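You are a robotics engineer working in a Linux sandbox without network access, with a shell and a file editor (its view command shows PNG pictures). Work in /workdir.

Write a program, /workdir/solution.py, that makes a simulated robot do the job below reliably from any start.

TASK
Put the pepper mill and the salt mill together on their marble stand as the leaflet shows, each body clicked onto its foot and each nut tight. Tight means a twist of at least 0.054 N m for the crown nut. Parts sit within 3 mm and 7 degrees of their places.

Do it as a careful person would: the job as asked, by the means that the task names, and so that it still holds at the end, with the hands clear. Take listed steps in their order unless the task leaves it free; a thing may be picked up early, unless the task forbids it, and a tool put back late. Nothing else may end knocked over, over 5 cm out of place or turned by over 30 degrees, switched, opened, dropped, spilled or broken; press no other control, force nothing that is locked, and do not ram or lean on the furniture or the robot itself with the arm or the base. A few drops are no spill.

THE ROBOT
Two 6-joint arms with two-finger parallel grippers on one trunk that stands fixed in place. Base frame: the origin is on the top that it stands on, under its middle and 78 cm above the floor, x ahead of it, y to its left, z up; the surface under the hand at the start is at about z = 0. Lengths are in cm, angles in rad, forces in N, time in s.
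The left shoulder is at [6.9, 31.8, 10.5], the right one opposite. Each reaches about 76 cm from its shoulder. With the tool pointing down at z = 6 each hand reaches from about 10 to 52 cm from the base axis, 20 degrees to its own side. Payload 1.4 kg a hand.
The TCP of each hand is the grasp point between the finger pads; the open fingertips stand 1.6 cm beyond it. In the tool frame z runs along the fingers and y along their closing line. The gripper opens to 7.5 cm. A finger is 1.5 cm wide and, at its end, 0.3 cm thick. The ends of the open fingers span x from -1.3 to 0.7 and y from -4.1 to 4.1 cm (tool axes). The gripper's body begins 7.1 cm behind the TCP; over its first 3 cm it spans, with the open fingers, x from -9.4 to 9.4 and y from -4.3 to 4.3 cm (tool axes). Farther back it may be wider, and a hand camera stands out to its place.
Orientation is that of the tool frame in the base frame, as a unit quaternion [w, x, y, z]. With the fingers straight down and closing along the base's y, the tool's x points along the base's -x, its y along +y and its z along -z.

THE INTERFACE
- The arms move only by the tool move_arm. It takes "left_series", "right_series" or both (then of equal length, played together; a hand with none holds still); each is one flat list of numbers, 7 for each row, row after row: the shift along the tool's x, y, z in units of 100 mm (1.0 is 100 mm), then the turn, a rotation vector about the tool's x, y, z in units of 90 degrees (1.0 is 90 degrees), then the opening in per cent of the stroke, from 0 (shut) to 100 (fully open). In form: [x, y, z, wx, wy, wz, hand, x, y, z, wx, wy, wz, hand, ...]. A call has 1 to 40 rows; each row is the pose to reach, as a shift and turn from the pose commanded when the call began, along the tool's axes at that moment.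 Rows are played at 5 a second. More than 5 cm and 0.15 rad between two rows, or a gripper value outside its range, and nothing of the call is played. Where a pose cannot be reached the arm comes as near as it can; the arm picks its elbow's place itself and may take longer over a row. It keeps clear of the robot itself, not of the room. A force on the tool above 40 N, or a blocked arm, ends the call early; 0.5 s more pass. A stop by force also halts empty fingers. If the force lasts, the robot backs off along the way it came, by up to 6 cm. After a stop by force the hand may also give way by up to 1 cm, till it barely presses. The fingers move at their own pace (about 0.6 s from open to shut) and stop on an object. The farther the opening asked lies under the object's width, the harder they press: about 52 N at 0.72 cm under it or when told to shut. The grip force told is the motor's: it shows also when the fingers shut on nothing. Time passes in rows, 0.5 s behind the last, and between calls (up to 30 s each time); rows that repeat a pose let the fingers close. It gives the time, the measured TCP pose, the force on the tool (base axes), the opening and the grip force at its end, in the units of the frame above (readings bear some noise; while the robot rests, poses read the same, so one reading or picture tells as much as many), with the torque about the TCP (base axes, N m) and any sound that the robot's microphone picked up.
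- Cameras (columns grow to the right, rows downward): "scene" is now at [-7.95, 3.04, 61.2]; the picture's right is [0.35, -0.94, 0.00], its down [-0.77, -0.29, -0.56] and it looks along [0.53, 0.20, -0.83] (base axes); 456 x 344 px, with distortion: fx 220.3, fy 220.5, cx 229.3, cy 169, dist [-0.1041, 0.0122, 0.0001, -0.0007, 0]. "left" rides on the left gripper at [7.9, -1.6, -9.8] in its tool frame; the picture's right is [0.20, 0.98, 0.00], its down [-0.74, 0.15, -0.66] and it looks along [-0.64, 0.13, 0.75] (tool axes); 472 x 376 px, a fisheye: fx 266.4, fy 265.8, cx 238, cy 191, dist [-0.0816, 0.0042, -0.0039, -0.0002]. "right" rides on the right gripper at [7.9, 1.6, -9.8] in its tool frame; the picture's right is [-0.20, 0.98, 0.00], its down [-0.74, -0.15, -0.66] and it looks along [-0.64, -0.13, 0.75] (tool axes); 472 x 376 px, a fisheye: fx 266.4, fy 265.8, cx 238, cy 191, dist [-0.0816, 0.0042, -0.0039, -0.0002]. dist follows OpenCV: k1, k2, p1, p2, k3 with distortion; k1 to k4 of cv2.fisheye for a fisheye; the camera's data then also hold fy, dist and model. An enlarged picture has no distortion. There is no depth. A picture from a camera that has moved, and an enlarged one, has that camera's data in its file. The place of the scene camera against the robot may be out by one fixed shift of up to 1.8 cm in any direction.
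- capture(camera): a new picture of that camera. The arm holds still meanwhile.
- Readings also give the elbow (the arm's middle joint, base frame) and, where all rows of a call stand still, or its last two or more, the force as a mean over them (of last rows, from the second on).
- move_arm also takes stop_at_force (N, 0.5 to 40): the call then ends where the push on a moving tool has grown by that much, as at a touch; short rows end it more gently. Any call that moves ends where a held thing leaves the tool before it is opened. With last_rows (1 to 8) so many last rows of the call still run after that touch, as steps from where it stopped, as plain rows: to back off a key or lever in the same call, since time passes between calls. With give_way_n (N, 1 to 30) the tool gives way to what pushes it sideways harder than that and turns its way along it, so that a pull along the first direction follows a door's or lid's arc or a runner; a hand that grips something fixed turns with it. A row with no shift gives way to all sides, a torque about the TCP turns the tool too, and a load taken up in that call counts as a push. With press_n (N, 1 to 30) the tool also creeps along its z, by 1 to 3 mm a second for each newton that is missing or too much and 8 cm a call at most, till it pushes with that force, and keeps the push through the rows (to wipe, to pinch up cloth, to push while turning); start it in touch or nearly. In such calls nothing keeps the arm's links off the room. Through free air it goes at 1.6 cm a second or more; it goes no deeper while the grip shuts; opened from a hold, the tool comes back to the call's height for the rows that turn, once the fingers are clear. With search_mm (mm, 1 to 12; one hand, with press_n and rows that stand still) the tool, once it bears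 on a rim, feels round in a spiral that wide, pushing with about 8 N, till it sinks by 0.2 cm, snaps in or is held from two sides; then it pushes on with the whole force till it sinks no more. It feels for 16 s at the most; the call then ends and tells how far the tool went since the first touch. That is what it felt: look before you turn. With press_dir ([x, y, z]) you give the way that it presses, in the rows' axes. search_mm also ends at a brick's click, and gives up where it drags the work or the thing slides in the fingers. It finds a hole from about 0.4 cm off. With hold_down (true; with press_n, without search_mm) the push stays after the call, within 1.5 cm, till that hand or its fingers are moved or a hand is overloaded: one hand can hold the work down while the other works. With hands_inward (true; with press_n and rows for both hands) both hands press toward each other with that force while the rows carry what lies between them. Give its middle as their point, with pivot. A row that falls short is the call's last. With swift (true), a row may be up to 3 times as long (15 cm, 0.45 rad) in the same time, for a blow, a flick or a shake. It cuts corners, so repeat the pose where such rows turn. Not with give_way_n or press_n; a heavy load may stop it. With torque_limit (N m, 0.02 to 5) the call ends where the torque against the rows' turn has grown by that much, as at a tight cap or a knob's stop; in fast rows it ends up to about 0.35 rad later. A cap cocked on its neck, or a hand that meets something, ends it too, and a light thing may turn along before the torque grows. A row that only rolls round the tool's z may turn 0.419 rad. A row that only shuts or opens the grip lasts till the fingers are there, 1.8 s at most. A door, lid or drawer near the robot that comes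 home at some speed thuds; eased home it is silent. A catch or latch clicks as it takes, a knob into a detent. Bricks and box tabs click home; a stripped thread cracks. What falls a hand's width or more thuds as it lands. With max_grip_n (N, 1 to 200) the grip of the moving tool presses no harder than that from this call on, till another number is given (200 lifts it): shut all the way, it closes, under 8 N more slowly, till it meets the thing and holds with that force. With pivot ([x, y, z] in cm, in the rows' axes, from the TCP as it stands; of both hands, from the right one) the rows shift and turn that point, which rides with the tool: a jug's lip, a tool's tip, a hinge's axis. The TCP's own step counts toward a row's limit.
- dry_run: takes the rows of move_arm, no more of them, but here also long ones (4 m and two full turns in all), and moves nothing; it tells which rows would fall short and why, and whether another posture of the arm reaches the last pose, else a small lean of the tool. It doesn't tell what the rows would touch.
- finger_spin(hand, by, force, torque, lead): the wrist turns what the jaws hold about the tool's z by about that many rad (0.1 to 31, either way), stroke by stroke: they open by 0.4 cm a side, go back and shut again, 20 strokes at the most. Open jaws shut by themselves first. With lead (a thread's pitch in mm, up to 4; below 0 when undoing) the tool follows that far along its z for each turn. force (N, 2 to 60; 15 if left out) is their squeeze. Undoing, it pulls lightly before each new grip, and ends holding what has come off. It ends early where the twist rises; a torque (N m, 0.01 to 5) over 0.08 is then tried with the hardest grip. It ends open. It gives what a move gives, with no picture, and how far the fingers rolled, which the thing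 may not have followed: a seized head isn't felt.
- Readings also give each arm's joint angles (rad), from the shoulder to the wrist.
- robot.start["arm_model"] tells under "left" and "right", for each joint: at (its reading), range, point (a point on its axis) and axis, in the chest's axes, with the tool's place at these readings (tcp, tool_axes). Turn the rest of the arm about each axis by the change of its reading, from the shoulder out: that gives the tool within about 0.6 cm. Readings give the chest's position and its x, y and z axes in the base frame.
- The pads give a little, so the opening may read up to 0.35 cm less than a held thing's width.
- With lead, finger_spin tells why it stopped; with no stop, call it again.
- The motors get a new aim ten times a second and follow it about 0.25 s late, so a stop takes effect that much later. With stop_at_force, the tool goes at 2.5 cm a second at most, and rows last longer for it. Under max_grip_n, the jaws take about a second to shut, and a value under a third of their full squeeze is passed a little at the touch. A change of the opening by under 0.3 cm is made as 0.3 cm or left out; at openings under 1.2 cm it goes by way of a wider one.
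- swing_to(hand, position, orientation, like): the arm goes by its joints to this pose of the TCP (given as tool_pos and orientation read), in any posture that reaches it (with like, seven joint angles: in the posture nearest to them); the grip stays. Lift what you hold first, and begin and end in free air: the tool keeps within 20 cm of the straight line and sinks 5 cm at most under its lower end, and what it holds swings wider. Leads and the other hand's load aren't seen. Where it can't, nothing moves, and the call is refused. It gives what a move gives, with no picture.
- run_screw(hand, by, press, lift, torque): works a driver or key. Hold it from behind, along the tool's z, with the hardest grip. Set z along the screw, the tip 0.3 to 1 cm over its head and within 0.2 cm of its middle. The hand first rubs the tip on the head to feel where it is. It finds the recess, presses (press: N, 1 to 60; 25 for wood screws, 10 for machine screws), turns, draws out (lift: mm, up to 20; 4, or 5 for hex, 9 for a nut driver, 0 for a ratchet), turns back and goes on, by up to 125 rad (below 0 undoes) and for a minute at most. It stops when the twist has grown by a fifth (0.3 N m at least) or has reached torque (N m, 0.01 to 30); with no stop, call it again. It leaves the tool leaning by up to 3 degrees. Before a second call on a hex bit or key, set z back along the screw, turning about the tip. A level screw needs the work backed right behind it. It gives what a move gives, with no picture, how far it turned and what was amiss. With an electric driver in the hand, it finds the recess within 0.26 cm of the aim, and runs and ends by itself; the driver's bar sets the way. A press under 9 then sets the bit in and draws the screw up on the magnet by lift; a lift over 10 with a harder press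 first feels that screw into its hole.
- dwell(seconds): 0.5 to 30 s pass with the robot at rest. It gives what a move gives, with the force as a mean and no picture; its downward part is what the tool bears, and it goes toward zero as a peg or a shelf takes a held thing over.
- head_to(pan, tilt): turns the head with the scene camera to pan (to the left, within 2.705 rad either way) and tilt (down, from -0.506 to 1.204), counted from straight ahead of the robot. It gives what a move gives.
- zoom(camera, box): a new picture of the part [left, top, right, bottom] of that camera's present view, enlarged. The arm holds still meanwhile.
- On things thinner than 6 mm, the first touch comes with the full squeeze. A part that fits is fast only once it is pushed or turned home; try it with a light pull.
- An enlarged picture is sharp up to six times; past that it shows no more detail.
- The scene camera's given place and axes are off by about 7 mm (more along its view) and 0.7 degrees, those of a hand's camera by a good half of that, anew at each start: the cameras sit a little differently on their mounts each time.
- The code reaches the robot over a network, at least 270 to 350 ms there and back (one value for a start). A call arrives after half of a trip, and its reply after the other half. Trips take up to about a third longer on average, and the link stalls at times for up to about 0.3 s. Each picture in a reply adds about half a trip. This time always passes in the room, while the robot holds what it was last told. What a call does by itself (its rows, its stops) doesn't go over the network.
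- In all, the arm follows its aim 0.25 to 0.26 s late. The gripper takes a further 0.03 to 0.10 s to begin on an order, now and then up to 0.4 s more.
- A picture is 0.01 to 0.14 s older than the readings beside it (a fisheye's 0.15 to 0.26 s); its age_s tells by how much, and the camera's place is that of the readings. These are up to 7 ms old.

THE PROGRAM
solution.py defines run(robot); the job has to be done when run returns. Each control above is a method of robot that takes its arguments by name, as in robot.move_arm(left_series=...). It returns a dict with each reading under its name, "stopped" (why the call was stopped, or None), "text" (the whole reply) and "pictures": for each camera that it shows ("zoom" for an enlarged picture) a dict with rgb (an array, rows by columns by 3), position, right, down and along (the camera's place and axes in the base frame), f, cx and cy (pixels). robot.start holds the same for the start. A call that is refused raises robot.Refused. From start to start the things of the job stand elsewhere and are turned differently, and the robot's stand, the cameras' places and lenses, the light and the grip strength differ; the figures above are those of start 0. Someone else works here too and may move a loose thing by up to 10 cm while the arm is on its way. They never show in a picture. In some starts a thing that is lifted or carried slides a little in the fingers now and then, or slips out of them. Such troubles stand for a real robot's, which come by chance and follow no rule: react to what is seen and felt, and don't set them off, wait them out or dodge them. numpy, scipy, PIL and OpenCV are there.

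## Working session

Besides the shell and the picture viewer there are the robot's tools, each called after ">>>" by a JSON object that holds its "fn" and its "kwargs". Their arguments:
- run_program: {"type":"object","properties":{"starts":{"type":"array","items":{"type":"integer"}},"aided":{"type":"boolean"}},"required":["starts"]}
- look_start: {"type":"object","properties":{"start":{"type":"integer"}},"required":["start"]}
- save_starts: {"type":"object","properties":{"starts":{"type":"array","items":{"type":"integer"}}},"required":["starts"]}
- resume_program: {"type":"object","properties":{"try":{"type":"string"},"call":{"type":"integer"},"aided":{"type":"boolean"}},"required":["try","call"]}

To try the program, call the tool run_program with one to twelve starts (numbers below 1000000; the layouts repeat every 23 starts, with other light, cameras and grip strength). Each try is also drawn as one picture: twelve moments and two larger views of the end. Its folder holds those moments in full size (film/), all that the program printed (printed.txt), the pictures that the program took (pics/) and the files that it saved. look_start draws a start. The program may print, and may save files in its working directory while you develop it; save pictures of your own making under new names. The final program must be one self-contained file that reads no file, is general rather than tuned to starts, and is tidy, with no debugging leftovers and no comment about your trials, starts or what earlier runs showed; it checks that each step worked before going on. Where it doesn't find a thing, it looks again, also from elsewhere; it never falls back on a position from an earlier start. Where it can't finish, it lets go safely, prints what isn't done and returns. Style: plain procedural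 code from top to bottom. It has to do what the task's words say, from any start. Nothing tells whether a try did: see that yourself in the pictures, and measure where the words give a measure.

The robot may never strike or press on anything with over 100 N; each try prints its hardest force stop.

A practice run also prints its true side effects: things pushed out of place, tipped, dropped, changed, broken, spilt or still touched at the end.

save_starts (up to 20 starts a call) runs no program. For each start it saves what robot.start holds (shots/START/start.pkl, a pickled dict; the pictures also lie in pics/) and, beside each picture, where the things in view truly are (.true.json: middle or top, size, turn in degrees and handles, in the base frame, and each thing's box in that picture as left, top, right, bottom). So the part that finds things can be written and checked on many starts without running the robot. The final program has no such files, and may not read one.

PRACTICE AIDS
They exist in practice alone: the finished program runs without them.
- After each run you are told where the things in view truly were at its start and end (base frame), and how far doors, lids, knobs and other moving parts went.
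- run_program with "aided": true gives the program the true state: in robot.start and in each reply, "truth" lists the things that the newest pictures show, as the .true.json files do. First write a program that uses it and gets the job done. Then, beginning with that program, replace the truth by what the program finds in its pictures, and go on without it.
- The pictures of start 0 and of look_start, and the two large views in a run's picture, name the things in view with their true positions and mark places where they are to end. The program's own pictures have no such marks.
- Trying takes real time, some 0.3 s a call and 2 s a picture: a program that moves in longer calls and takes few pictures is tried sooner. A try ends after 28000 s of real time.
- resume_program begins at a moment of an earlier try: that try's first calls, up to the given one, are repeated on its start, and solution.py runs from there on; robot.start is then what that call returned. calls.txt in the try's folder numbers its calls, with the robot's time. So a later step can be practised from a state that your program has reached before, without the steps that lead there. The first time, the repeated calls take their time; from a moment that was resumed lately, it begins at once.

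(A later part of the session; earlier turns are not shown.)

```bash
cd /workdir && cat dev/ev.py dev/data.py dev/see.py dev/t_all.py; ls runs runs/021_start0 | head -80; diff old/src_021/3_sight.py src/3_sight.py | grep '^<' | grep -n 'def ' 
```

```text
"""ev.py RUNS KINDS [v] : rerun locate() on logged watch pictures"""
import lib,re,time
from lib import *
from data import true_stand
G=vars(lib)
def evaluate(run,kinds,verbose,show=()):
    V=views(run);ts=true_stand(V);d=glob.glob(f'/workdir/runs/{run}')[0];L=pickle.load(open(d+'/log.pkl','rb'))
    cks=sorted((int(re.search(r'ck_(\d+)',f).group(1)),f) for f in glob.glob(d+'/ck_*'))
    scene=None;cur=None;E={};ims=[]
    for n,cams,(items,others),truth,held in V:
        if len(cams)!=2 or items[-1].kind!='stand': continue
        ck=[f for k,f in cks if k<n][-1];p0=items[0]
        if scene is not None and p0.kind not in kinds: continue
        first=ck!=cur
        if first:
            vars(S).update(pickle.load(open(ck,'rb')));cur=ck;S.drift=np.zeros(3)
            if not S.parts: vars(S).update(pickle.load(open(cks[1][1],'rb')));S.parts['pepper','foot'].fitted=False;S.drift=np.zeros(3)
        part=S.parts[p0.mill,p0.kind];take_reading(L[n-2][2]);S.held=part if held else None
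        cams=[wake(c) for c in cams]
        if scene is None:
            c=cams[1];c.blinds=[];S.lens['scene'].pos,S.lens['scene'].R=c.pos,c.R;c.blinds=blinds_for('scene')
            c.pos=c.pos-best_shift([c],[S.stand],[p0],1.5,c.R)[0]
            refine([c],[S.stand],[slack([c],S.stand.pos,1.0,.012,c.R)],[p0],(.6,.4,.3,.2,.1,.1));scene=c.pos,c.R
            if p0.kind not in kinds: continue
        S.lens['scene'].pos,S.lens['scene'].R=scene;S.lens['left'].pos,S.lens['left'].R=hand_camera_pose()
        for c,k in zip(cams,('left','scene')): c.pos,c.R,c.blinds=S.lens[k].pos.copy(),S.lens[k].R.copy(),blinds_for(k)
        if held:
            if first: part.pos,part.R=p0.pos,p0.R;hold(part)
            carried(part)
        elif abs(p0.pos[2]-S.stand.pos[2]-LEVEL[p0.kind])<.5 or p0.kind!='nut': suppose_at(part,LEVEL[p0.kind])
        else: suppose_at(part,12.6)
        if run.endswith('t8') and 340<n<395: continue
        t0=time.time();locate(part,cams,.8 if first else .3 if held else .4);t0=time.time()-t0
        c=(on_axis(part,height(part.kind)/2)-S.stand.pos)@S.stand.R+ts
        t=min([t for t in truth if part.kind in t['name'] and 'size' in t],key=lambda t:np.linalg.norm(c-t['centre']),default=None)
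        if t is None: continue
        e=c-t['centre'];E.setdefault((part.kind,held),[]).append(np.r_[e,lean(part)/DEG-t['tilt'],part.support,part.score])
        if verbose or np.abs(e).max()>.22: print(f'   {run} {n} {part.kind} held{held:d} L{level_of(part):.2f} e{e} lean {lean(part)/DEG:.1f}/{t["tilt"]} s{part.support:.2f} m{part.score:.2f} drift{S.drift} {t0:.1f}s')
        if n in show: ims+=[draw(c,[part]+[t for t in stack(part.mill)]+[S.stand],things(),f'{run} {n}',400,(on_axis(part,.5),r)) for c,r in zip(cams,(3.5,3.5))]
    for k,e in E.items(): print(run,k,len(e),np.mean(e,0),np.std(e,0)[:4],np.abs(e).max(0)[:4],np.min(e,0)[4:])
    return ims
if __name__=='__main__':
    ims=[]
    for r in sys.argv[1].split(','):
        r,*show=r.split(':')
        ims+=evaluate(r if '_' in r else '021_start'+r,LEVEL if sys.argv[2]=='all' else sys.argv[2].split(','),len(sys.argv)>3,[int(k) for k in show])
    if ims: montage(ims,4)
"""watch views in the true frame -> /workdir/dev/cache/RUN.pkl"""
from lib import *
import os,re
def true_stand(V):
    for v in V:
        for t in v[3]:
            if t['name']=='marble mill stand': return np.r_[t['centre'][:2],5.6]
def truth_for(item,truth,Q,d):
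    c=Q@(on_axis(item,height(item.kind)/2))+d
    ts=[t for t in truth if item.kind in t['name'] and 'size' in t and 'holder' not in t['name']]
    if not ts: return None
    t=min(ts,key=lambda t:np.linalg.norm(c-t['centre']))
    return t if np.linalg.norm(c-t['centre'])<3 else None
def load(run):
    V=views(run);ts=true_stand(V);out=[]
    for n,cams,(items,others),truth,held in V:
        if len(cams)!=2 or items[-1].kind!='stand': continue
        st=items[-1];Q=st.R.T;d=ts-Q@st.pos
        allt=list(items)+[o for o in others if not any(o is i for i in items)]
        for t in allt:
            t.truth=truth_for(t,truth,Q,d) if t.kind in LEVEL else None
        for t in allt+cams: t.pos,t.R=Q@t.pos+d,Q@t.R
        for c in cams:
            c.blinds=[np.c_[b[:,:3]@Q.T,b[:,3]-b[:,:3]@Q.T@d] for b in c.blinds]
        out.append(NS(run=run,n=n,cams=cams,items=items,others=allt,held=held,truth=truth))
    return out
if __name__=='__main__':
    for run in sys.argv[1:]:
        W=load(run);E={}
        for w in W:
            p=w.items[0]
            if p.truth: E.setdefault((p.kind,w.held),[]).append(on_axis(p,height(p.kind)/2)-p.truth['centre'])
        print(run,W[0].items[-1].pos,np.mean([w.cams[1].pos for w in W],0),np.std([w.cams[1].pos for w in W],0))
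        for k,e in E.items(): print('  ',k,len(e),np.mean(e,0),np.std(e,0),np.abs(e).max(0))
"""see.py COLS RADIUS RUN:N,N.. : logged fits -> dev/a.png (radius 0 = whole picture; trailing r = raw)"""
from lib import *
ims=[];rad=float(sys.argv[2])
for a in sys.argv[3:]:
    run,ns=a.split(':');V=views(run)
    for n in ns.split(','):
        v=[v for v in V if v[0]==int(n.rstrip('r'))][-1];items,others=v[2]
        for c in v[1]:
            ims.append(draw(wake(c),items,others,f'{run} {n} {items[0].kind} {items[0].support:.2f}',400,(on_axis(items[0],min(1.5,height(items[0].kind)/2)),rad) if rad else None,not n.endswith('r')))
montage(ims,int(sys.argv[1]))
_run=run
def run(robot):
    try:
        if 'CK' in globals():
            tap=Tap(robot);restore(tap,CK)
            globals()['get_ready']=lambda r:None
            _i=install
            globals()['install']=lambda m,k:None if (m,k) in S.parts and S.parts[m,k].fitted else _i(m,k)
            _run(tap)
        else: _run(Tap(robot))
    except Exception: say(traceback.format_exc());raise
    finally: say('real',round(time.time()-DEV.t0),'cpu',round(time.process_time()));dump()
runs:
004_start8
005_start8
006_start8
007_start0
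007_start3
008_start3
009_start13
009_start19
009_start2
009_start8
010_start0
010_start13
010_start2
010_start3
011_start0
012_start0
013_start0
014_start0
015_start0
016_start0
017_start0
018_start0
019_start0
020_start0
020_start13
020_start2
020_start3
021_start0
021_start13
021_start2
021_start8

runs/021_start0:
calls.txt
ck_0036_pfoot.pkl
ck_0082_sfoot.pkl
ck_0112_pshaft.pkl
ck_0144_sshaft.pkl
ck_0182_pring.pkl
ck_0208_sring.pkl
film
film.png
log.pkl
pics
printed.txt
solution.py
trace.txt
views.pkl
20:< def outline(cam, item, others=(), spacing=4.0, clipped=True):
22:< def grid(reach, grain, a=(1, 0, 0), b=(0, 1, 0)):
25:< def best_shift(cam, items, others, reach, axes):
33:< def snap(cam, item, others, reach, axes=np.eye(3)):
35:< def slack(item, shift=(0, 0, 0), turn=(0, 0, 0), axes=np.eye(3), about=None):
40:< def refine(cams, items, slacks, others=(), widths=(10, 7, 5, 4, 3, 2.5)):
```

```bash
cd /workdir && sed -n '/^def best_shift/,/^def nearest/p;/^def slack/,$p' old/src_021/3_sight.py; cut -c1-210 runs/021_start2/trace.txt | head -150
```

```text
def best_shift(cam, items, others, reach, axes):
    """The shift along two axes at which the items' outlines match best, and how well they do."""
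    others = items + [o for o in others if not any(o is item for item in items)]
    edges, shift = np.vstack([outline(cam, item, others) for item in items]), np.zeros(3)
    for span, grain in ((reach, max(reach / 14, 0.04)), (reach / 7, max(reach / 40, 0.02))):
        shifts = shift + grid(span, grain, axes[:, 0], axes[:, 1])
        scores = match(cam, edges, shifts, grain) * (1 - 0.1 * (shifts ** 2).sum(1) / reach ** 2)
        shift = shifts[scores.argmax()]
    return shift, scores.max()


def snap(cam, item, others, reach, axes=np.eye(3)):
    shift, score = best_shift(cam, [item], others, reach, axes)
    item.pos = item.pos + shift
    return score


def nearest_edges(cam, edges, width):
def slack(item, shift=(0, 0, 0), turn=(0, 0, 0), axes=np.eye(3), about=None):
    """How far a thing or camera may be from its supposed pose: along and about the given axes."""
    arm = np.zeros(3) if about is None else item.pos - about
    turns = axes * turn
    return item, np.block([[axes * shift, np.cross(turns.T, arm).T], [np.zeros((3, 3)), turns]])


def refine(cams, items, slacks, others=(), widths=(10, 7, 5, 4, 3, 2.5)):
    """Move the things and cameras with slack until the outlines of the items lie on picture edges.

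    Each item gets `support`, the share of its outline that is confirmed. Returns the covariance.
    """
    others = list(items) + [o for o in others if not any(o is item for item in items)]
    spent = np.zeros(6 * len(slacks))
    for width in widths:
        rows, offsets, strengths, owners = [np.zeros((0, len(spent)))], [[]], [[]], [[]]
        for cam in cams:
            for number, item in enumerate(items):
                edges = outline(cam, item, others)
                if not len(edges):
                    continue
                normals, offset, strength = nearest_edges(cam, edges, width)
                X = edges[:, :3]
                pull = np.stack([((project(cam, X + 1e-3 * e) - project(cam, X)) * normals).sum(1) / 1e-3
                                 for e in np.eye(3)], 1)
                rows.append(np.hstack([((mover is item) - (mover is cam))
                                       * np.c_[pull, np.cross(X - mover.pos, pull)] @ basis for mover, basis in slacks]))
                offsets.append(offset)
                strengths.append(strength)
                owners.append(np.full(len(X), number))
        J, offset, strength, owner = np.vstack(rows), *map(np.concatenate, (offsets, strengths, owners))
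        scale, change = max(0.8, 0.35 * width), np.zeros(len(spent))
        for _ in range(8):
            weight = strength / (1 + ((offset - J @ change) / scale) ** 2) ** 2 / (3 * scale) ** 2
            information = J.T @ (J * weight[:, None]) + np.eye(len(spent))
            change = np.linalg.solve(information, J.T @ (weight * offset) - spent)
        spent += change
        for (mover, basis), part in zip(slacks, change.reshape(-1, 6)):
            motion = basis @ part
            mover.pos, mover.R = mover.pos + motion[:3], rot(motion[3:]) @ mover.R
    confirmed = strength * (np.abs(offset - J @ change) < 1.5)
    for number, item in enumerate(items):
        item.support = confirmed[owner == number].sum() / max((owner == number).sum(), 20)
    basis = slacks[0][1]
    return basis @ np.linalg.inv(information)[:6, :6] @ basis.T


[27 53s] ready [33.77 34.45  5.65] 8
[27 53s] #### install pepper foot
[49 118s] survey 14 sbody[  4. -15.] pbody[ 5. 21.] pfoot[-3.9 20.9] sfoot[-13.2 -13.9] phead[ 4.5 29. ] shead[-4.2 28.4] pring[-12.8  29.9] sring[-13.1  -4.9] sshaft[ -3.9 -14.9] pshaft[ 5.4 13.4] pspring[-10.
[51 124s] sight foot d [-0.52 -0.19 -0.13] z -0.13 s 0.79 off [-0.31 -0.13 -2.7 ] | T [30.0, 56.2, 4.6] y-90 t0 L-2.0
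[53 127s] sight foot d [0.03 0.1  0.  ] z -0.13 s 0.81 off [0.16 0.19 0.01] | T [30.0, 56.2, 4.6] y-90 t0 L-2.0
[54 131s] trim [0.16 0.19] -> [0.   0.04] 1
[56 136s] == picked the pepper foot 4.92 heading 46
[56 136s] fit heading -12
[59 141s] watch foot d [0.14 0.08 0.2 ] L 3.06 off [-0.01  0.11] lean [ 0.4 -0.4] tip  s 0.77 | T [34.6, 40.1, 9.5] y-148 t1 L2.9
[62 144s] watch foot d [ 0.14 -0.13 -0.  ] L 1.88 off [-0.01 -0.05] lean [ 0.3 -0. ] tip  s 0.8 | T [34.6, 40.0, 8.3] y-147 t0 L1.8
[65 153s] trim [0.16 0.06] -> [-0.01 -0.02] 2
[67 153s] watch foot d [ 0.03  0.07 -0.11] L 1.06 off [0.13 0.13] lean [ 0.  -0.3] tip  s 0.81 | T [34.6, 40.1, 7.6] y-148 t0 L1.0
[69 161s] trim [-0.05 -0.09] -> [-0.02  0.03] 2
[71 161s] watch foot d [-0.04  0.03  0.03] L 1.08 off [0.06 0.04] lean [ 0.1 -0. ] tip  s 0.8 | T [34.6, 40.0, 7.6] y-148 t0 L1.0
[72 165s] dip 1.23 1.02
[74 165s] watch foot d [-0.2  -0.13  0.13] L 0.17 off [-0.27 -0.11] lean [1.1 1.1] tip  s 0.81 | T [34.4, 40.0, 6.6] y-148 t1 L0.0
[78 170s] watch foot d [-0.18 -0.07  0.08] L 0.08 off [-0.18 -0.07] lean [-0.  -0.1] tip  s 0.8 | T [34.4, 40.0, 6.6] y-148 t0 L0.0
[78 170s] #### install salt foot
[80 177s] sight foot d [-0.2  -0.03  0.1 ] z 0.1 s 0.72 off [ 0.01 -0.15 -2.57] | T [21.5, 20.7, 4.6] y-90 t0 L-2.0
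[82 180s] sight foot d [ 0.09 -0.12  0.07] z 0.17 s 0.76 off [ 0.31 -0.07  0.16] | T [21.5, 20.7, 4.6] y-90 t0 L-2.0
[83 184s] trim [ 0.26 -0.03] -> [-0.01 -0.01] 1
[84 185s] dip -0.13 -0.26
[86 190s] == picked the salt foot 4.85 heading -9
[86 190s] fit heading -21
[89 196s] watch foot d [ 0.24 -0.09  0.29] L 3.1 off [-0.11 -0.13] lean [0.4 1.2] tip  s 0.67 | T [34.7, 30.1, 9.4] y-102 t1 L2.8
[92 199s] watch foot d [ 0.05 -0.   -0.22] L 1.71 off [-0.01  0.09] lean [ 0.2 -0.1] tip  s 0.75 | T [34.5, 30.5, 8.2] y-101 t0 L1.6
[95 208s] trim [0.16 0.02] -> [ 0.09 -0.06] 2
[97 208s] watch foot d [-0.24 -0.15  0.08] L 1.35 off [-0.21 -0.09] lean [-0.1  0. ] tip  s 0.74 | T [34.5, 30.3, 7.7] y-102 t0 L1.2
[98 213s] trim [0.34 0.09] -> [0.01 0.03] 1
[100 213s] watch foot d [0.01 0.04 0.02] L 1.43 off [0.13 0.02] lean [-0.8 -0.4] tip  s 0.74 | T [34.8, 30.5, 7.8] y-102 t1 L1.2
[101 218s] dip 1.58 1.28
[103 218s] watch foot d [ 0.03 -0.05  0.02] L 0.15 off [-0.06 -0.  ] lean [0.3 0.2] tip  s 0.71 | T [34.6, 30.4, 6.6] y-101 t0 L0.0
[107 222s] watch foot d [0.04 0.09 0.08] L 0.08 off [0.04 0.09] lean [-0.2  0.3] tip  s 0.75 | T [34.6, 30.4, 6.6] y-101 t0 L0.0
[107 222s] #### install pepper shaft
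[109 230s] sight shaft d [-0.69 -0.04  0.01] z 0.01 s 0.88 off [ 2.85 -0.46 -2.18] | T [39.5, 48.8, 10.6] y-90 t0 L-1.9
[111 233s] sight shaft d [ 0.1  -0.05 -0.02] z -0.01 s 0.74 off [ 0.36 -0.02  0.  ] | T [39.5, 48.8, 10.6] y-90 t0 L-1.9
[112 237s] trim [ 0.36 -0.02] -> [ 0.09 -0.02] 1
[113 238s] dip 0.14 0.05
[115 244s] == picked the pepper shaft 0.48 heading -7
[115 244s] fit heading -8
[118 247s] watch shaft d [0.35 0.11 0.02] L 2.74 off [0.15 0.14] lean [-0.8  0.5] tip  s 0.84 | T [34.7, 40.2, 15.1] y-90 t0 L2.5
[121 250s] watch shaft d [-0.   -0.06 -0.03] L 1.29 off [-0.24  0.04] lean [0.7 0. ] tip  s 0.81 | T [34.4, 40.0, 13.7] y-91 t1 L1.1
[124 260s] trim [0.27 0.17] -> [0.1  0.03] 2
[126 260s] watch shaft d [-0.01  0.    0.07] L 0.71 off [-0.02  0.02] lean [0.5 0.2] tip  s 0.77 | T [34.6, 40.0, 13.1] y-91 t1 L0.5
[128 268s] trim [0.11 0.03] -> [0.06 0.06] 2
[130 268s] watch shaft d [-0.02 -0.01  0.02] L 0.76 off [ 0.01 -0.03] lean [0.7 0.3] tip  s 0.79 | T [34.6, 40.0, 13.1] y-91 t0 L0.5
[132 277s] trim [0.08 0.08] -> [0.11 0.05] 2
[134 277s] watch shaft d [-0.   -0.04 -0.06] L 0.69 off [-0.02 -0.04] lean [0.6 0.3] tip  s 0.77 | T [34.6, 40.0, 13.1] y-91 t1 L0.5
[136 285s] trim [0.11 0.09] -> [0.11 0.08] 2
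[138 285s] watch shaft d [0.01 0.02 0.02] L 0.73 off [-0.01 -0.02] lean [0.6 0.2] tip  s 0.78 | T [34.6, 40.0, 13.1] y-90 t1 L0.5
[140 294s] trim [0.11 0.06] -> [0.04 0.03] 2
[142 294s] watch shaft d [-0.    0.01  0.02] L 0.78 off [0.05 0.03] lean [ 0.6 -0. ] tip  s 0.79 | T [34.7, 40.0, 13.1] y-91 t0 L0.5
[143 298s] dip 1.73 1.31
[145 298s] watch shaft d [ 0.06  0.03 -0.03] L -0.59 off [-0.04 -0.03] lean [2.4 1. ] tip  s 0.79 | T [34.8, 40.1, 11.8] y-90 t3 L-0.8
[149 303s] watch shaft d [ 0.01 -0.01  0.14] L -0.66 off [ 0.01 -0.01] lean [-0.4 -0.1] tip  s 0.85 | T [34.5, 40.0, 11.8] y-90 t0 L-0.8
[149 303s] #### install salt shaft
[151 310s] sight shaft d [-0.31  0.15  0.01] z 0.01 s 0.85 off [ 3.03 -1.34 -2.56] | T [30.7, 20.0, 10.6] y-90 t0 L-1.9
[153 313s] sight shaft d [-0.07 -0.06  0.  ] z 0.01 s 0.86 off [ 0.04 -0.06  0.11] | T [30.7, 20.0, 10.6] y-90 t0 L-1.9
[154 316s] dip -0.11 -0.27
[156 321s] == picked the salt shaft 0.48 heading -23
[156 321s] fit heading -24
[159 324s] watch shaft d [ 0.19 -0.23  0.34] L 2.89 off [-0.08 -0.24] lean [1.3 0.1] tip  s 0.84 | T [34.7, 30.1, 15.3] y-92 t1 L2.7
[162 327s] watch shaft d [ 0.11 -0.02 -0.05] L 1.35 off [-0.14 -0.02] lean [1.  0.2] tip  s 0.79 | T [34.5, 30.4, 13.8] y-92 t1 L1.2
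[165 336s] trim [0.36 0.01] -> [ 0.1  -0.05] 2
[167 336s] watch shaft d [-0.17  0.07 -0.02] L 0.75 off [-0.16  0.13] lean [ 1.1 -0.5] tip  s 0.76 | T [34.4, 30.5, 13.2] y-93 t1 L0.6
[169 345s] trim [ 0.28 -0.12] -> [ 0.12 -0.03] 2
[171 345s] watch shaft d [ 0.02 -0.02  0.04] L 0.87 off [0.02 0.03] lean [ 0.6 -0.1] tip  s 0.8 | T [34.6, 30.4, 13.3] y-92 t1 L0.7
[173 353s] trim [ 0.11 -0.01] -> [-0.   -0.03] 2
[175 353s] watch shaft d [ 0.01  0.01 -0.04] L 0.87 off [0.14 0.05] lean [ 0.5 -0.2] tip  s 0.8 | T [34.7, 30.4, 13.3] y-93 t1 L0.7
[176 358s] dip 1.82 1.53
[178 358s] watch shaft d [ 0.02 -0.03  0.08] L -0.61 off [-0.12 -0.  ] lean [3.9 0.4] tip  s 0.83 | T [34.8, 30.4, 11.8] y-93 t3 L-0.8
[182 362s] watch shaft d [-0.02 -0.    0.13] L -0.67 off [-0.02 -0.  ] lean [-0.1  0. ] tip  s 0.81 | T [34.5, 30.4, 11.8] y-92 t0 L-0.8
[182 362s] #### install pepper ring
[185 376s] sight ring d [-0.15 -0.48 -0.07] z -0.07 s 0.91 off [ 0.   -0.38 -2.31] | T [21.0, 64.7, 4.9] y-90 t0 L-2.0
[187 379s] sight ring d [ 0.09  0.15 -0.06] z -0.13 s 0.73 off [0.18 0.18 0.03] | T [21.0, 64.7, 4.9] y-90 t0 L-2.0
[188 383s] trim [0.18 0.17] -> [ 0.07 -0.02] 1
[190 388s] == picked the pepper ring 3.1 heading 126
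[190 388s] fit heading -1
[193 397s] watch ring d [0.19 0.34 0.45] L 15.05 off [-0.08  0.3 ] lean [ 0.9 -0.4] tip [-0.05 -0.07] s 0.98 | T [34.5, 40.3, 21.7] y142 t1 L14.8
[196 402s] watch ring d [ 0.2  -0.09 -0.42] L 2.81 off [-0.01 -0.25] lean [0.6 0.8] tip  s 0.83 | T [34.1, 39.7, 9.8] y142 t0 L2.9
[198 411s] trim [0.06 0.28] -> [0.1  0.02] 2
[200 411s] watch ring d [ 0.05 -0.06 -0.02] L 2.76 off [ 0.   -0.05] lean [ 0.8 -0.4] tip  s 0.77 | T [34.1, 39.9, 9.8] y142 t0 L2.8
[202 419s] trim [0.05 0.08] -> [ 0.03 -0.  ] 2
[204 419s] watch ring d [-0.02  0.    0.01] L 2.76 off [0.01 0.03] lean [ 0.7 -0.3] tip  s 0.76 | T [34.1, 40.0, 9.8] y142 t0 L2.8
[205 424s] dip 1.61 1.35
[207 424s] watch ring d [-0.34 -0.08  0.1 ] L 1.47 off [-0.02 -0.08] lean [8.9 1.4] tip  s 0.71 | T [34.4, 39.9, 8.5] y138 t11 L1.1
[211 429s] watch ring d [ 0.18 -0.05  0.45] L 0.85 off [ 0.18 -0.05] lean [ 1.1 -0.8] tip  s 0.51 | T [34.7, 39.9, 8.0] y141 t14 L0.6
[211 429s] PRINT the pepper ring does not sit in its place; trying again
[226 452s] survey 14 sbody[  4.2 -15.1] pbody[ 4.5 21.2] shead[-4.  29.1] phead[ 4.4 28.8] sring[-13.1  -4.8] pring[  3.8 -10.3] pspring[-10.6  23.8] sspring[-10.7  18.2] pnut[-15.9  23.9] snut[-16.   18.3]
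[226 452s] == picked the pepper ring 4.56 heading 69
[226 452s] PRINT there is no room to grip the pepper ring; trying again
[241 504s] survey 14 sbody[  4.1 -15. ] pbody[ 4.4 21.2] shead[-3.8 28.7] phead[ 4.8 29. ] sring[-13.1  -4.9] pring[  3.8 -10.4] pspring[-10.6  23.7] sspring[-10.7  18.2] pnut[-15.6  23.8] snut[-15.7  18.1]
[241 504s] == picked the pepper ring 4.56 heading 69
[241 504s] PRINT there is no room to grip the pepper ring; trying again
[256 557s] survey 14 sbody[  4.2 -15. ] pbody[ 4.9 20.8] shead[-3.8 29.2] phead[ 4.8 28.9] sring[-13.1  -4.8] pring[-17.   28.6] pspring[-10.5  23.7] sspring[-14.7  37.1] pnut[-15.6  23.8] snut[-15.7  18.1]
[258 594s] sight ring d [-1.2   0.36 -0.01] z -0.01 s 0.41 off [-1.16  0.51 -2.33] | T [23.5, 58.7, 5.0] y-90 t0 L-2.0
[258 594s] == picked the pepper ring 4.97 heading 144
[258 594s] PRINT the pepper ring is not where it was; trying again
[259 601s] PRINT Stopped: the pepper ring could not be fitted. Not done: pepper ring, salt ring, pepper spring, salt spring, pepper body, salt body, pepper head, salt head, pepper nut, salt nut
[259 601s] real 1444 cpu 198
```

```bash
cd /workdir && cut -c1-175 runs/021_start13/trace.txt | sed -n '/install pepper ring/,$p' | sed 's/| T \[[^]]*\]//' | head -230
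```

```text
[210 411s] #### install pepper ring
[213 424s] sight ring d [-0.13 -0.    0.07] z 0.07 s 0.59 off [-0.13  0.08 -2.09]  y-90 t0 L-2.0
[215 426s] sight ring d [ 0.23 -0.2   0.04] z 0.11 s 0.65 off [ 0.38 -0.09  0.02]  y-90 t0 L-2.0
[217 434s] trim [ 0.37 -0.09] -> [0.02 0.03] 2
[218 435s] dip -0.11 -0.01
[220 440s] == picked the pepper ring 3.16 heading 121
[220 440s] fit heading -29
[224 451s] watch ring d [0.29 0.22 0.28] L 14.77 off [0.04 0.31] lean [1.  0.5] tip [ 0.08 -0.09] s 0.91  y120 t1 L14.7
[227 456s] watch ring d [-0.1  -0.21 -0.21] L 2.9 off [-0.28 -0.23] lean [1.2 0.8] tip  s 0.83  y120 t1 L2.9
[229 465s] trim [0.36 0.24] -> [-0.05 -0.14] 2
[231 465s] watch ring d [-0.02 -0.04  0.05] L 3.07 off [0.12 0.11] lean [0.4 0.1] tip  s 0.84  y121 t0 L3.1
[233 474s] trim [-0.03 -0.1 ] -> [0.02 0.  ] 2
[235 474s] watch ring d [ 0.02 -0.    0.  ] L 3.05 off [0.09 0.01] lean [0.5 0.3] tip  s 0.82  y121 t0 L3.1
[236 478s] dip 1.9 1.49
[238 478s] watch ring d [-0.07  0.13  0.01] L 1.54 off [0.05 0.01] lean [3.2 0.2] tip  s 0.84  y121 t3 L1.5
[242 483s] watch ring d [-0.08  0.02 -0.05] L 0.35 off [-0.08  0.02] lean [ 1.2 -1.1] tip  s 0.85  y121 t0 L0.4
[242 483s] #### install salt ring
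[244 491s] sight ring d [-0.3  -0.36 -0.04] z -0.04 s 0.87 off [ 0.03 -0.43 -2.17]  y-90 t0 L-2.0
[246 493s] sight ring d [ 0.18 -0.13  0.01] z -0.02 s 0.86 off [ 0.41 -0.09  0.05]  y-90 t0 L-2.0
[248 495s] sight ring d [ 0.07 -0.01  0.01] z -0.02 s 0.82 off [-0.01 -0.05  0.03]  y-90 t0 L-2.0
[250 501s] == picked the salt ring 3.1 heading -83
[250 501s] fit heading -35
[253 507s] watch ring d [0.48 0.11 0.38] L 14.66 off [0.26 0.32] lean [ 1.6 -0.3] tip [ 0.07 -0.03] s 0.86  y-41 t1 L14.4
[256 512s] watch ring d [-0.16 -0.08 -0.48] L 2.66 off [-0.35  0.08] lean [ 2.2 -0.2] tip  s 0.85  y-41 t1 L2.7
[258 521s] trim [ 0.41 -0.09] -> [-0.08 -0.1 ] 2
[260 521s] watch ring d [-0.05 -0.14 -0.02] L 2.87 off [ 0.1  -0.05] lean [1.1 0.1] tip  s 0.81  y-41 t0 L2.9
[261 525s] dip 1.72 1.58
[263 525s] watch ring d [-0.02 -0.01 -0.03] L 1.21 off [ 0.05 -0.04] lean [ 2.9 -0.7] tip  s 0.82  y-41 t2 L1.2
[267 530s] watch ring d [-0.05 -0.   -0.  ] L 0.4 off [-0.05 -0.  ] lean [-0.6  0.1] tip  s 0.92  y-40 t0 L0.4
[267 530s] #### install pepper spring
[269 540s] sight spring d [ 0.23 -0.18 -0.02] z -0.02 s 0.82 off [ 0.61 -0.45 -2.35]  y-90 t0 L-2.0
[271 542s] sight spring d [ 0.71  0.19 -0.04] z -0.06 s 0.65 off [0.84 0.21 0.26]  y-90 t0 L-2.0
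[273 544s] sight spring d [-0.11  0.02 -0.01] z -0.07 s 0.68 off [-0.18 -0.24  0.03]  y-90 t0 L-2.0
[275 552s] trim [-0.19 -0.25] -> [0.   0.05] 2
[276 553s] dip -0.15 -0.01
[278 559s] == picked the pepper spring 1.11 heading 16
[278 559s] fit heading -29
[281 564s] watch spring d [0.22 0.3  0.13] L 15.02 off [0.3  0.48] lean [-1.2 -0.2] tip [ 0.03 -0.13] s 0.77  y-141 t1 L15.2
[284 574s] trim [-0.14 -0.15] -> [-0.08 -0.04] 2
[286 574s] watch spring d [-0.01 -0.12 -0.03] L 13.73 off [-0.05 -0.22] lean [0.6 0.1] tip [ 0.03 -0.15] s 0.76  y-140 t3 L13.9
[287 578s] dip 1.28 0.79
[289 578s] watch spring d [-0.03 -0.09  0.06] L 12.99 off [ 0.37 -0.2 ] lean [1.8 0.5] tip [ 0.15 -0.13] s 0.77  y-141 t4 L13.1
[290 581s] dip 0.84 0.01
[292 581s] watch spring d [0.05 0.02 0.1 ] L 13.08 off [ 0.89 -0.25] lean [0.8 0.9] tip [0.02 0.08] s 0.8  y-142 t3 L13.1
[293 588s] twirl 0.08
[295 588s] watch spring d [ 0.08 -0.01  0.08] L 13.09 off [ 1.07 -0.07] lean [-0.4 -0.6] tip [0.05 0.21] s 0.77  y-143 t3 L13.1
[296 592s] dip -0.81 -0.64
[298 592s] watch spring d [ 0.02  0.1  -0.23] L 13.53 off [ 0.98 -0.08] lean [-1.7 -0.1] tip [ 0.02 -0.12] s 0.79  y-143 t4 L13.7
[300 598s] trim [-0.38 -0.14] -> [-0.01  0.02] 1
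[302 598s] watch spring d [ 0.02 -0.15  0.04] L 14.01 off [-0.16 -0.32] lean [-0.5  0.6] tip [ 0.06 -0.13] s 0.72  y-144 t3 L14.2
[304 607s] trim [-0.    0.16] -> [-0.03 -0.04] 2
[306 607s] watch spring d [ 0.11  0.04 -0.03] L 13.97 off [-0.02 -0.09] lean [-0.9  0.5] tip [ 0.05 -0.13] s 0.74  y-144 t3 L14.2
[307 612s] trim [-0.15 -0.08] -> [ 0.04 -0.01] 1
[309 612s] watch spring d [ 0.09 -0.08 -0.02] L 13.93 off [-0.12 -0.24] lean [-1.  1.] tip [ 0.03 -0.14] s 0.75  y-144 t3 L14.1
[310 616s] dip 1.48 1.43
[312 616s] watch spring d [0.04 0.03 0.02] L 12.46 off [ 0.32 -0.25] lean [1.8 0.9] tip [ 0.05 -0.1 ] s 0.7  y-144 t4 L12.7
[317 625s] watch spring d [ 0.07 -0.02 -0.04] L 1.86 off [ 0.07 -0.02] lean [-0.5 -0.5] tip  s 0.65  y-143 t0 L3.0
[317 625s] #### install salt spring
[319 632s] sight spring d [-0.08 -0.01  0.  ] z 0.0 s 0.81 off [ 0.25  0.08 -2.29]  y-90 t0 L-2.0
[321 635s] sight spring d [ 0.25 -0.05  0.07] z 0.07 s 0.67 off [0.35 0.12 0.26]  y-90 t0 L-2.0
[323 637s] sight spring d [0.15 0.12 0.06] z 0.13 s 0.65 off [0.02 0.   0.01]  y-90 t0 L-2.0
[325 642s] == picked the salt spring 1.08 heading 31
[325 642s] fit heading -35
[328 648s] watch spring d [0.32 0.18 0.05] L 15.05 off [0.34 0.34] lean [-1.1  0.7] tip [ 0.04 -0.08] s 0.72  y-155 t1 L15.0
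[331 658s] trim [-0.15 -0.1 ] -> [-0.09 -0.04] 2
[333 658s] watch spring d [-0.1  -0.2  -0.01] L 14.06 off [-0.2 -0.2] lean [0.6 0.3] tip [ 0.   -0.06] s 0.7  y-154 t2 L14.1
[334 663s] trim [-0.02  0.18] -> [ 0.01 -0.05] 1
[336 663s] watch spring d [ 0.02  0.02 -0.03] L 14.0 off [-0.2   0.05] lean [ 1.3 -0.9] tip [ 0.01 -0.04] s 0.72  y-154 t1 L14.0
[337 668s] dip 1.55 0.92
[339 668s] watch spring d [ 0.04 -0.04  0.15] L 13.22 off [ 0.51 -0.12] lean [ 2.8 -0.9] tip [0.15 0.04] s 0.8  y-154 t2 L13.2
[340 671s] dip 1.07 0.05
[342 671s] watch spring d [-0.01 -0.12  0.06] L 13.24 off [ 1.29 -0.37] lean [ 2.  -0.7] tip [0.18 0.23] s 0.78  y-154 t1 L13.2
[343 678s] twirl 1.8
[345 678s] watch spring d [ 0.06  0.25 -0.19] L 11.21 off [0.44 0.39] lean [ 4.1 -1.2] tip [0.03 0.14] s 0.8  y-153 t4 L11.2
[346 684s] dip -2.69 -2.44
[348 684s] watch spring d [-0.17 -0.07  0.04] L 13.75 off [-0.32  0.46] lean [ 1.2 -1.3] tip [ 0.04 -0.05] s 0.86  y-153 t0 L13.8
[351 694s] trim [-0.01  0.01] -> [ 0.02 -0.11] 2
[353 694s] watch spring d [ 0.17  0.03 -0.  ] L 13.8 off [0.04 0.11] lean [-0.1 -0.4] tip [ 0.06 -0.07] s 0.72  y-153 t1 L13.8
[354 698s] trim [-0.12 -0.16] -> [ 0.02 -0.01] 1
[356 698s] watch spring d [-0.11 -0.05 -0.02] L 13.76 off [-0.22 -0.08] lean [ 0.6 -0.3] tip [ 0.06 -0.05] s 0.72  y-153 t1 L13.8
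[358 707s] trim [0.13 0.06] -> [0.05 0.04] 2
[360 707s] watch spring d [-0.04 -0.06  0.03] L 13.82 off [-0.18 -0.13] lean [-0.1  0.2] tip [ 0.06 -0.05] s 0.65  y-153 t2 L13.8
[362 715s] trim [0.08 0.1 ] -> [-0.03  0.02] 2
[364 715s] watch spring d [-0.08 -0.02  0.05] L 13.9 off [-0.16 -0.07] lean [-0.6  0.3] tip [ 0.08 -0.07] s 0.73  y-153 t1 L13.8
[365 720s] dip 1.45 1.26
[367 720s] watch spring d [-0.01  0.01  0.02] L 12.63 off [ 0.18 -0.1 ] lean [1.5 0.1] tip [ 0.07 -0.05] s 0.8  y-153 t2 L12.6
[372 728s] watch spring d [-0.08 -0.01 -0.12] L 1.78 off [-0.08 -0.01] lean [-0.1  0. ] tip  s 0.74  y-153 t0 L1.9
[372 728s] #### install pepper body
[374 736s] sight body d [-0.7  -0.51  0.05] z 0.05 s 0.93 off [-0.42 -0.49 -5.35]  y-90 t0 L-2.0
[376 739s] sight body d [ 0.33 -0.08  0.03] z 0.09 s 0.9 off [ 0.42 -0.12  0.05]  y-90 t0 L-2.0
[378 741s] sight body d [ 0.11 -0.01  0.07] z 0.16 s 0.94 off [-0.03 -0.04 -0.08]  y-90 t0 L-2.0
[380 746s] == picked the pepper body 4.48 heading 24
[380 746s] fit heading -29
[383 752s] watch body d [0.13 0.16 0.04] L 14.6 off [-0.02  0.19] lean [ 1.6 -0.2] tip [ 0.05 -0.12] s 0.92  y-142 t1 L14.5
[386 757s] watch body d [-0.07 -0.02 -0.16] L 2.92 off [-0.31 -0.12] lean [ 2.3 -0.3] tip  s 0.9  y-142 t1 L2.9
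[388 766s] trim [0.39 0.13] -> [ 0.03 -0.09] 2
[390 766s] watch body d [-0.05 -0.17  0.01] L 3.0 off [ 0.   -0.07] lean [ 1.8 -0.4] tip  s 0.88  y-141 t1 L3.0
[391 770s] dip 1.65 1.52
[393 770s] watch body d [ 0.01 -0.01  0.03] L 1.48 off [-0.1  -0.06] lean [5.  0.1] tip  s 0.88  y-141 t3 L1.4
[401 783s]    TEXT heard: snap
[406 788s] watch body d [0.03 0.04 0.11] L 1.41 off [0.03 0.04] lean [-0.6 -0.4] tip  s 0.88  y-142 t0 L1.3
[406 788s] #### install salt body
[408 795s] sight body d [-0.99 -0.3  -0.06] z -0.06 s 0.95 off [-0.71 -0.51 -5.42]  y-90 t0 L-2.0
[410 799s] sight body d [ 0.3  -0.14  0.04] z -0.02 s 0.91 off [ 0.37 -0.21 -0.04]  y-90 t0 L-2.0
[412 801s] sight body d [0.05 0.   0.02] z -0.0 s 0.94 off [-0.14  0.21 -0.36]  y-90 t0 L-2.0
[414 803s] sight body d [ 0.05  0.13 -0.05] z -0.05 s 0.92 off [0.1  0.1  0.06]  y-90 t0 L-2.0
[415 807s] trim [0.09 0.11] -> [ 0.03 -0.06] 1
[417 811s] == picked the salt body 4.51 heading -2
[417 811s] fit heading -15
[420 816s] watch body d [ 0.15 -0.18  0.23] L 14.64 off [-0.03 -0.19] lean [1.6 0.1] tip [ 0.12 -0.05] s 0.74  y-103 t1 L14.4
[423 821s] watch body d [-0.02  0.11 -0.14] L 2.81 off [-0.27  0.27] lean [ 1.1 -1. ] tip  s 0.9  y-102 t1 L2.7
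[425 830s] trim [ 0.34 -0.29] -> [ 0.08 -0.06] 2
[427 830s] watch body d [-0.09 -0.07 -0.03] L 2.9 off [-0.09 -0.03] lean [ 0.7 -0.3] tip  s 0.91  y-103 t0 L2.8
[429 838s] trim [0.16 0.01] -> [ 0.12 -0.02] 2
[431 838s] watch body d [ 0.02  0.03 -0.01] L 2.91 off [-0.03  0.03] lean [ 0.6 -0.5] tip  s 0.9  y-103 t0 L2.8
[432 843s] dip 1.56 1.39
[434 843s] watch body d [-0.02  0.01  0.1 ] L 1.59 off [-0.15  0.1 ] lean [ 2.8 -1. ] tip  s 0.85  y-103 t3 L1.4
[442 856s]    TEXT heard: snap
[447 861s] watch body d [-0.03  0.03  0.02] L 1.32 off [-0.03  0.03] lean [-0.4 -0.1] tip  s 0.88  y-102 t0 L1.3
[447 861s] #### install pepper head
[449 870s] sight head d [-0.51 -0.77  0.15] z 0.15 s 0.89 off [-0.25 -0.77 -3.84]  y-90 t0 L-2.0
[451 873s] sight head d [ 0.07 -0.02  0.01] z 0.16 s 0.93 off [0.15 0.06 0.35]  y-90 t0 L-2.0
[452 876s] dip -0.35 -0.03
[454 880s] == picked the pepper head 5.02 heading -2
[454 880s] fit heading -29
[457 886s] watch head d [0.19 0.05 0.06] L 14.5 off [0.12 0.21] lean [ 0.1 -0.2] tip [ 0.03 -0.13] s 0.95  y-117 t1 L14.3
[460 896s] trim [-0.12 -0.11] -> [-0.03 -0.07] 2
[462 896s] watch head d [-0.03 -0.08 -0.17] L 13.39 off [-0.07 -0.14] lean [1.2 0.5] tip [ 0.03 -0.11] s 0.86  y-116 t3 L13.3
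[465 906s] trim [-0.55 -0.16] -> [0.06 0.09] 2
[467 906s] watch head d [0.06 0.02 0.03] L 14.15 off [-0.24 -0.21] lean [1.1 0.6] tip [ 0.06 -0.14] s 0.88  y-117 t2 L14.0
[468 910s] dip 1.7 1.68
[470 910s] watch head d [-0.12 -0.04 -0.02] L 12.42 off [ 0.15 -0.15] lean [4.5 0.6] tip [ 0.07 -0.13] s 0.86  y-117 t5 L12.1
[473 913s] watch head d [ 0.14 -0.06  0.01] L 10.67 off [0.02 0.02] lean [ 1. -0.] tip [ 0.01 -0.05] s 0.89  y-117 t2 L10.6
[474 918s] trim [-0.23 -0.04] -> [-0.    0.02] 1
[476 918s] watch head d [-0.    0.06 -0.01] L 10.6 off [-0.19  0.02] lean [1.4 0.1] tip [-0.08 -0.04] s 0.94  y-117 t2 L10.5
[477 923s] dip 1.85 1.61
[479 923s] watch head d [-0.08 -0.02  0.12] L 9.09 off [0.03 0.01] lean [3.3 1. ] tip [0.14 0.02] s 0.92  y-117 t4 L8.8
[483 928s] watch head d [ 0.1  -0.    0.12] L 9.02 off [ 0.1 -0. ] lean [-1. -0.] tip [ 0.05 -0.09] s 0.94  y-117 t0 L8.9
[483 928s] #### install salt head
[485 937s] sight head d [-0.3  -0.66  0.2 ] z 0.2 s 0.98 off [-0.1 -0.5 -3.6]  y-90 t0 L-2.0
[487 940s] sight head d [ 0.19 -0.09  0.08] z 0.27 s 0.83 off [ 0.3  -0.09 -0.05]  y-90 t0 L-2.0
[489 948s] trim [ 0.3  -0.09] -> [ 0.03 -0.05] 2
[491 953s] == picked the salt head 5.0 heading 89
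[491 953s] fit heading -35
[494 961s] watch head d [ 0.48 -0.05  0.14] L 14.43 off [0.13 0.14] lean [0.1 0.4] tip [ 0.09 -0.09] s 0.88  y147 t0 L14.4
[497 971s] trim [-0.02 -0.16] -> [ 0.05 -0.12] 2
[499 971s] watch head d [-0.17 -0.23 -0.23] L 13.5 off [-0.26 -0.18] lean [0.9 0.3] tip [ 0.08 -0.07] s 0.85  y147 t2 L13.5
[501 980s] trim [0.27 0.12] -> [ 0.04 -0.03] 2
[503 980s] watch head d [0.01 0.   0.01] L 13.51 off [-0.02 -0.02] lean [ 0.3 -0.2] tip [ 0.11 -0.08] s 0.84  y147 t1 L13.5
[504 983s] dip 1.06 0.96
[506 983s] watch head d [-0.04  0.01  0.03] L 12.57 off [ 0.19 -0.05] lean [ 1.9 -0.6] tip [ 0.07 -0.05] s 0.85  y147 t3 L12.5
[509 986s] watch head d [ 0.07 -0.06 -0.04] L 10.52 off [-0.01  0.  ] lean [ 1.4 -0.5] tip [ 0.01 -0.02] s 0.82  y146 t2 L10.5
[510 991s] dip 1.77 1.59
[512 991s] watch head d [-0.23  0.08  0.02] L 8.93 off [ 0.1  -0.04] lean [ 3.3 -0.2] tip [-0.    0.06] s 0.79  y146 t3 L8.8
[516 996s] watch head d [-0.02 -0.04  0.01] L 8.91 off [-0.02 -0.04] lean [-0. -0.] tip [-0.04  0.02] s 0.91  y146 t0 L8.9
[516 996s] #### install pepper nut
[518 1004s] sight nut d [ 0.41 -0.24  0.02] z 0.02 s 0.64 off [ 0.68 -0.01 -2.38]  y-90 t0 L-2.0
[520 1006s] sight nut d [-0.4  -0.06  0.28] z 0.3 s 0.76 off [-0.21  0.14  0.27]  y-90 t0 L-2.0
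[521 1011s] trim [-0.26  0.07] -> [0.06 0.06] 1
[522 1012s] dip -0.32 -0.2
[524 1017s] == picked the pepper nut 1.62 heading -13
[524 1017s] fit heading -19
[527 1022s] watch nut d [ 0.04  0.11 -0.03] L 15.11 off [0.08 0.21] lean [ 0.2 -0.7] tip [-0.03  0.  ] s 0.86  y-95 t1 L15.0
[530 1032s] trim [ 0.04 -0.13] -> [0.09 0.01] 2
[532 1032s] watch nut d [ 0.   -0.09 -0.07] L 13.63 off [-0.25 -0.11] lean [ 1.7 -0. ] tip [-0.01  0.01] s 0.92  y-95 t1 L13.6
[534 1041s] trim [0.12 0.11] -> [0.11 0.03] 2
[536 1041s] watch nut d [ 0.01  0.06 -0.01] L 13.66 off [-0.25  0.03] lean [ 1.7 -0.5] tip [-0.01  0.01] s 0.89  y-95 t1 L13.7
[538 1049s] trim [ 0.11 -0.03] -> [0.06 0.01] 2
[540 1049s] watch nut d [0.   0.02 0.01] L 13.69 off [-0.2   0.02] lean [ 1.7 -0.7] tip [-0.01  0.02] s 0.92  y-95 t1 L13.7
[541 1053s] dip 1.04 0.85
[543 1053s] watch nut d [-0.02 -0.06  0.01] L 12.84 off [0.05 0.01] lean [ 2.4 -0.4] tip [0. 0.] s 0.95  y-95 t1 L12.8
[546 1070s] stroke 0 -0.21 1.62 [0.07, -0.06, 0.05] [-3.1, -1.3, -1.1]
[548 1084s] stroke 1 -0.21 1.62 [0.02, -0.08, 0.03] [-3.7, -2.1, 0.5]
[550 1097s] stroke 2 -0.19 1.62 [0.04, -0.03, 0.07] [-3.3, -2.0, -0.5]
[552 1097s] watch nut d [-0.12  0.01 -0.11] L 12.74 off [-0.07  0.03] lean [ 2.2 -0.1] tip [ 0.01 -0.02] s 0.88  y-90 t1 L12.7
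[554 1112s] stroke 3 -0.22 1.65 [0.03, -0.03, 0.07] [-3.7, -1.3, -1.3]
[556 1125s] stroke 4 -0.221 1.59 [0.01, -0.05, 0.05] [-3.2, -1.6, 0.7]
[558 1138s] stroke 5 -0.239 1.62 [0.08, -0.03, 0.05] [-3.6, -2.4, 0.0]
[560 1138s] watch nut d [ 0.02 -0.04 -0.07] L 12.66 off [-0.05 -0.01] lean [ 2.  -0.2] tip [-0.01 -0.01] s 0.93  y-53 t0 L12.7
[562 1153s] stroke 6 -0.239 1.62 [0.08, -0.03, 0.06] [-3.5, -1.7, -0.8]
[564 1166s] stroke 7 -0.218 1.65 [-0.02, 0.05, 0.03] [-2.6, -1.5, -0.7]
[566 1180s] stroke 8 -0.169 1.62 [0.03, -0.06, 0.05] [-2.6, -1.9, -0.3]
[568 1180s] watch nut d [ 0.03 -0.06 -0.1 ] L 12.57 off [-0.02 -0.08] lean [ 2.  -0.5] tip [0. 0.] s 0.92  y-17 t0 L12.6
[570 1195s] stroke 9 -0.22 1.62 [0.07, -0.02, 0.08] [-3.0, -1.5, 0.1]
[572 1208s] stroke 10 -0.24 1.62 [0.01, 0.01, -0.01] [-2.9, -0.2, 0.6]
[574 1221s] stroke 11 -0.259 1.62 [0.05, -0.02, 0.02] [-3.6, -1.3, 0.1]
[576 1221s] watch nut d [ 0.    0.01 -0.11] L 12.46 off [-0.01 -0.07] lean [ 2.  -0.7] tip [0. 0.] s 0.92  y20 t0 L12.5
[578 1236s] stroke 12 -0.24 1.62 [0.08, -0.04, 0.05] [-2.6, -0.7, 0.2]
[580 1249s] stroke 13 -0.289 1.62 [0.09, -0.03, 0.06] [-4.0, -1.6, 0.5]
[582 1263s] stroke 14 -0.24 1.59 [0.07, -0.03, 0.05] [-3.2, -2.3, 0.4]
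[584 1263s] watch nut d [-0.04  0.05 -0.1 ] L 12.36 off [-0.05 -0.02] lean [ 1.5 -0.1] tip [0. 0.] s 0.93  y57 t0 L12.4
[586 1277s] stroke 15 -0.261 1.62 [0.02, -0.05, 0.05] [-4.2, -1.8, 0.1]
[588 1291s] stroke 16 -0.26 1.62 [0.08, -0.08, 0.04] [-3.7, -1.3, -0.2]
[590 1304s] stroke 17 -0.239 1.62 [0.02, 0.0, 0.07] [-3.5, -1.8, 0.4]
[592 1304s] watch nut d [-0.03 -0.06 -0.09] L 12.27 off [-0.08 -0.08] lean [ 1.3 -0.1] tip [0. 0.] s 0.93  y93 t0 L12.3
[594 1319s] stroke 18 -0.26 1.62 [0.06, -0.03, 0.07] [-3.5, -1.3, 0.5]
[596 1333s] stroke 19 -0.19 1.62 [0.1, -0.07, 0.03] [-3.6, -0.8, 0.1]
[598 1346s] stroke 20 -0.269 1.65 [0.07, -0.06, 0.09] [-3.3, -1.5, 0.4]
[600 1346s] watch nut d [ 0.07  0.04 -0.04] L 12.24 off [-0.01 -0.05] lean [ 1.5 -0.7] tip [0. 0.] s 0.93  y-103 t0 L12.2
[602 1361s] stroke 21 -0.269 1.62 [0.07, -0.06, 0.07] [-3.4, -1.0, -0.3]
[604 1374s] stroke 22 -0.31 1.62 [0.07, -0.03, 0.07] [-4.0, -0.9, -0.7]
[606 1387s] stroke 23 -0.289 1.62 [0.04, -0.05, 0.1] [-4.1, -1.8, 0.5]
[608 1387s] watch nut d [ 0.05  0.01 -0.03] L 12.21 off [ 0.03 -0.04] lean [ 1.3 -0.8] tip [0. 0.] s 0.94  y-103 t0 L12.2
[610 1402s] stroke 24 -0.329 1.62 [0.05, -0.07, 0.1] [-3.3, -1.9, 0.3]
[612 1415s] stroke 25 -0.27 1.62 [0.04, -0.01, 0.06] [-3.2, -1.2, -0.7]
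[614 1428s] stroke 26 -0.289 1.62 [0.06, -0.04, 0.09] [-3.4, -1.8, -0.4]
[616 1428s] watch nut d [-0.06  0.03 -0.01] L 12.2 off [-0.03 -0.01] lean [ 1.1 -0.6] tip [0. 0.] s 0.92  y-103 t0 L12.2
[621 1437s] watch nut d [-0.03 -0.06  0.06] L 12.26 off [-0.03 -0.06] lean [0.3 0. ] tip [0. 0.] s 0.83  y-101 t0 L12.2
[621 1437s] #### install salt nut
[623 1444s] sight nut d [-0.03 -0.2   0.2 ] z 0.2 s 0.87 off [ 0.24  0.08 -1.91]  y-90 t0 L-2.0
[625 1446s] sight nut d [-0.04  0.02  0.06] z 0.27 s 0.87 off [0.04 0.27 0.32]  y-90 t0 L-2.0
[627 1448s] sight nut d [-0.04  0.14  0.04] z 0.31 s 0.86 off [-0.11  0.12  0.07]  y-90 t0 L-2.0
[629 1456s] trim [-0.12  0.11] -> [-0.12 -0.01] 2
[631 1460s] == picked the salt nut 1.62 heading 1
[631 1460s] fit heading -35
[634 1466s] watch nut d [ 0.15 -0.03 -0.09] L 14.63 off [ 0.22 -0.15] lean [ 1.4 -0.9] tip [-0.01  0.  ] s 0.77  y-126 t1 L14.5
[637 1476s] trim [0.   0.07] -> [0.04 0.04] 2
[639 1476s] watch nut d [ 0.12 -0.05 -0.08] L 13.33 off [ 0.02 -0.07] lean [ 1.7 -1.7] tip [-0.02 -0.01] s 0.87  y-126 t1 L13.3
[642 1486s] trim [-0.04  0.16] -> [-0.01  0.05] 2
[644 1486s] watch nut d [0.   0.03 0.02] L 13.39 off [-0.04 -0.02] lean [ 0.5 -1.4] tip [-0.01 -0.01] s 0.86  y-126 t2 L13.3
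[646 1492s] trim [-0.17  0.2 ] -> [-0.03  0.04] 1
[648 1492s] watch nut d [ 0.02 -0.13 -0.02] L 13.66 off [-0.08 -0.16] lean [ 0. -1.] tip [ 0.   -0.02] s 0.84  y-126 t2 L13.6
[650 1501s] trim [-0.04  0.17] -> [-0.05 -0.01] 2
[652 1501s] watch nut d [ 0.04  0.05 -0.01] L 13.62 off [-0.02  0.07] lean [-0.8 -1.3] tip [-0.01 -0.01] s 0.91  y-126 t2 L13.6
[654 1509s] trim [-0.09 -0.06] -> [-0.09  0.03] 2
[656 1509s] watch nut d [ 0.01 -0.02 -0.01] L 13.59 off [-0.01 -0.04] lean [-1.1 -0.9] tip [-0.01 -0.01] s 0.89  y-126 t2 L13.6
[657 1513s] dip 0.94 0.77
[659 1513s] watch nut d [-0.03  0.05  0.02] L 12.82 off [ 0.14 -0.1 ] lean [ 0.1 -1.3] tip [-0.01  0.01] s 0.94  y-126 t0 L12.8
[662 1529s] stroke 0 -0.277 1.59 [0.01, 0.02, 0.04] [-4.2, -0.7, 0.2]
[664 1542s] stroke 1 -0.207 1.65 [0.05, -0.06, 0.0] [-2.8, 0.4, 0.2]
```

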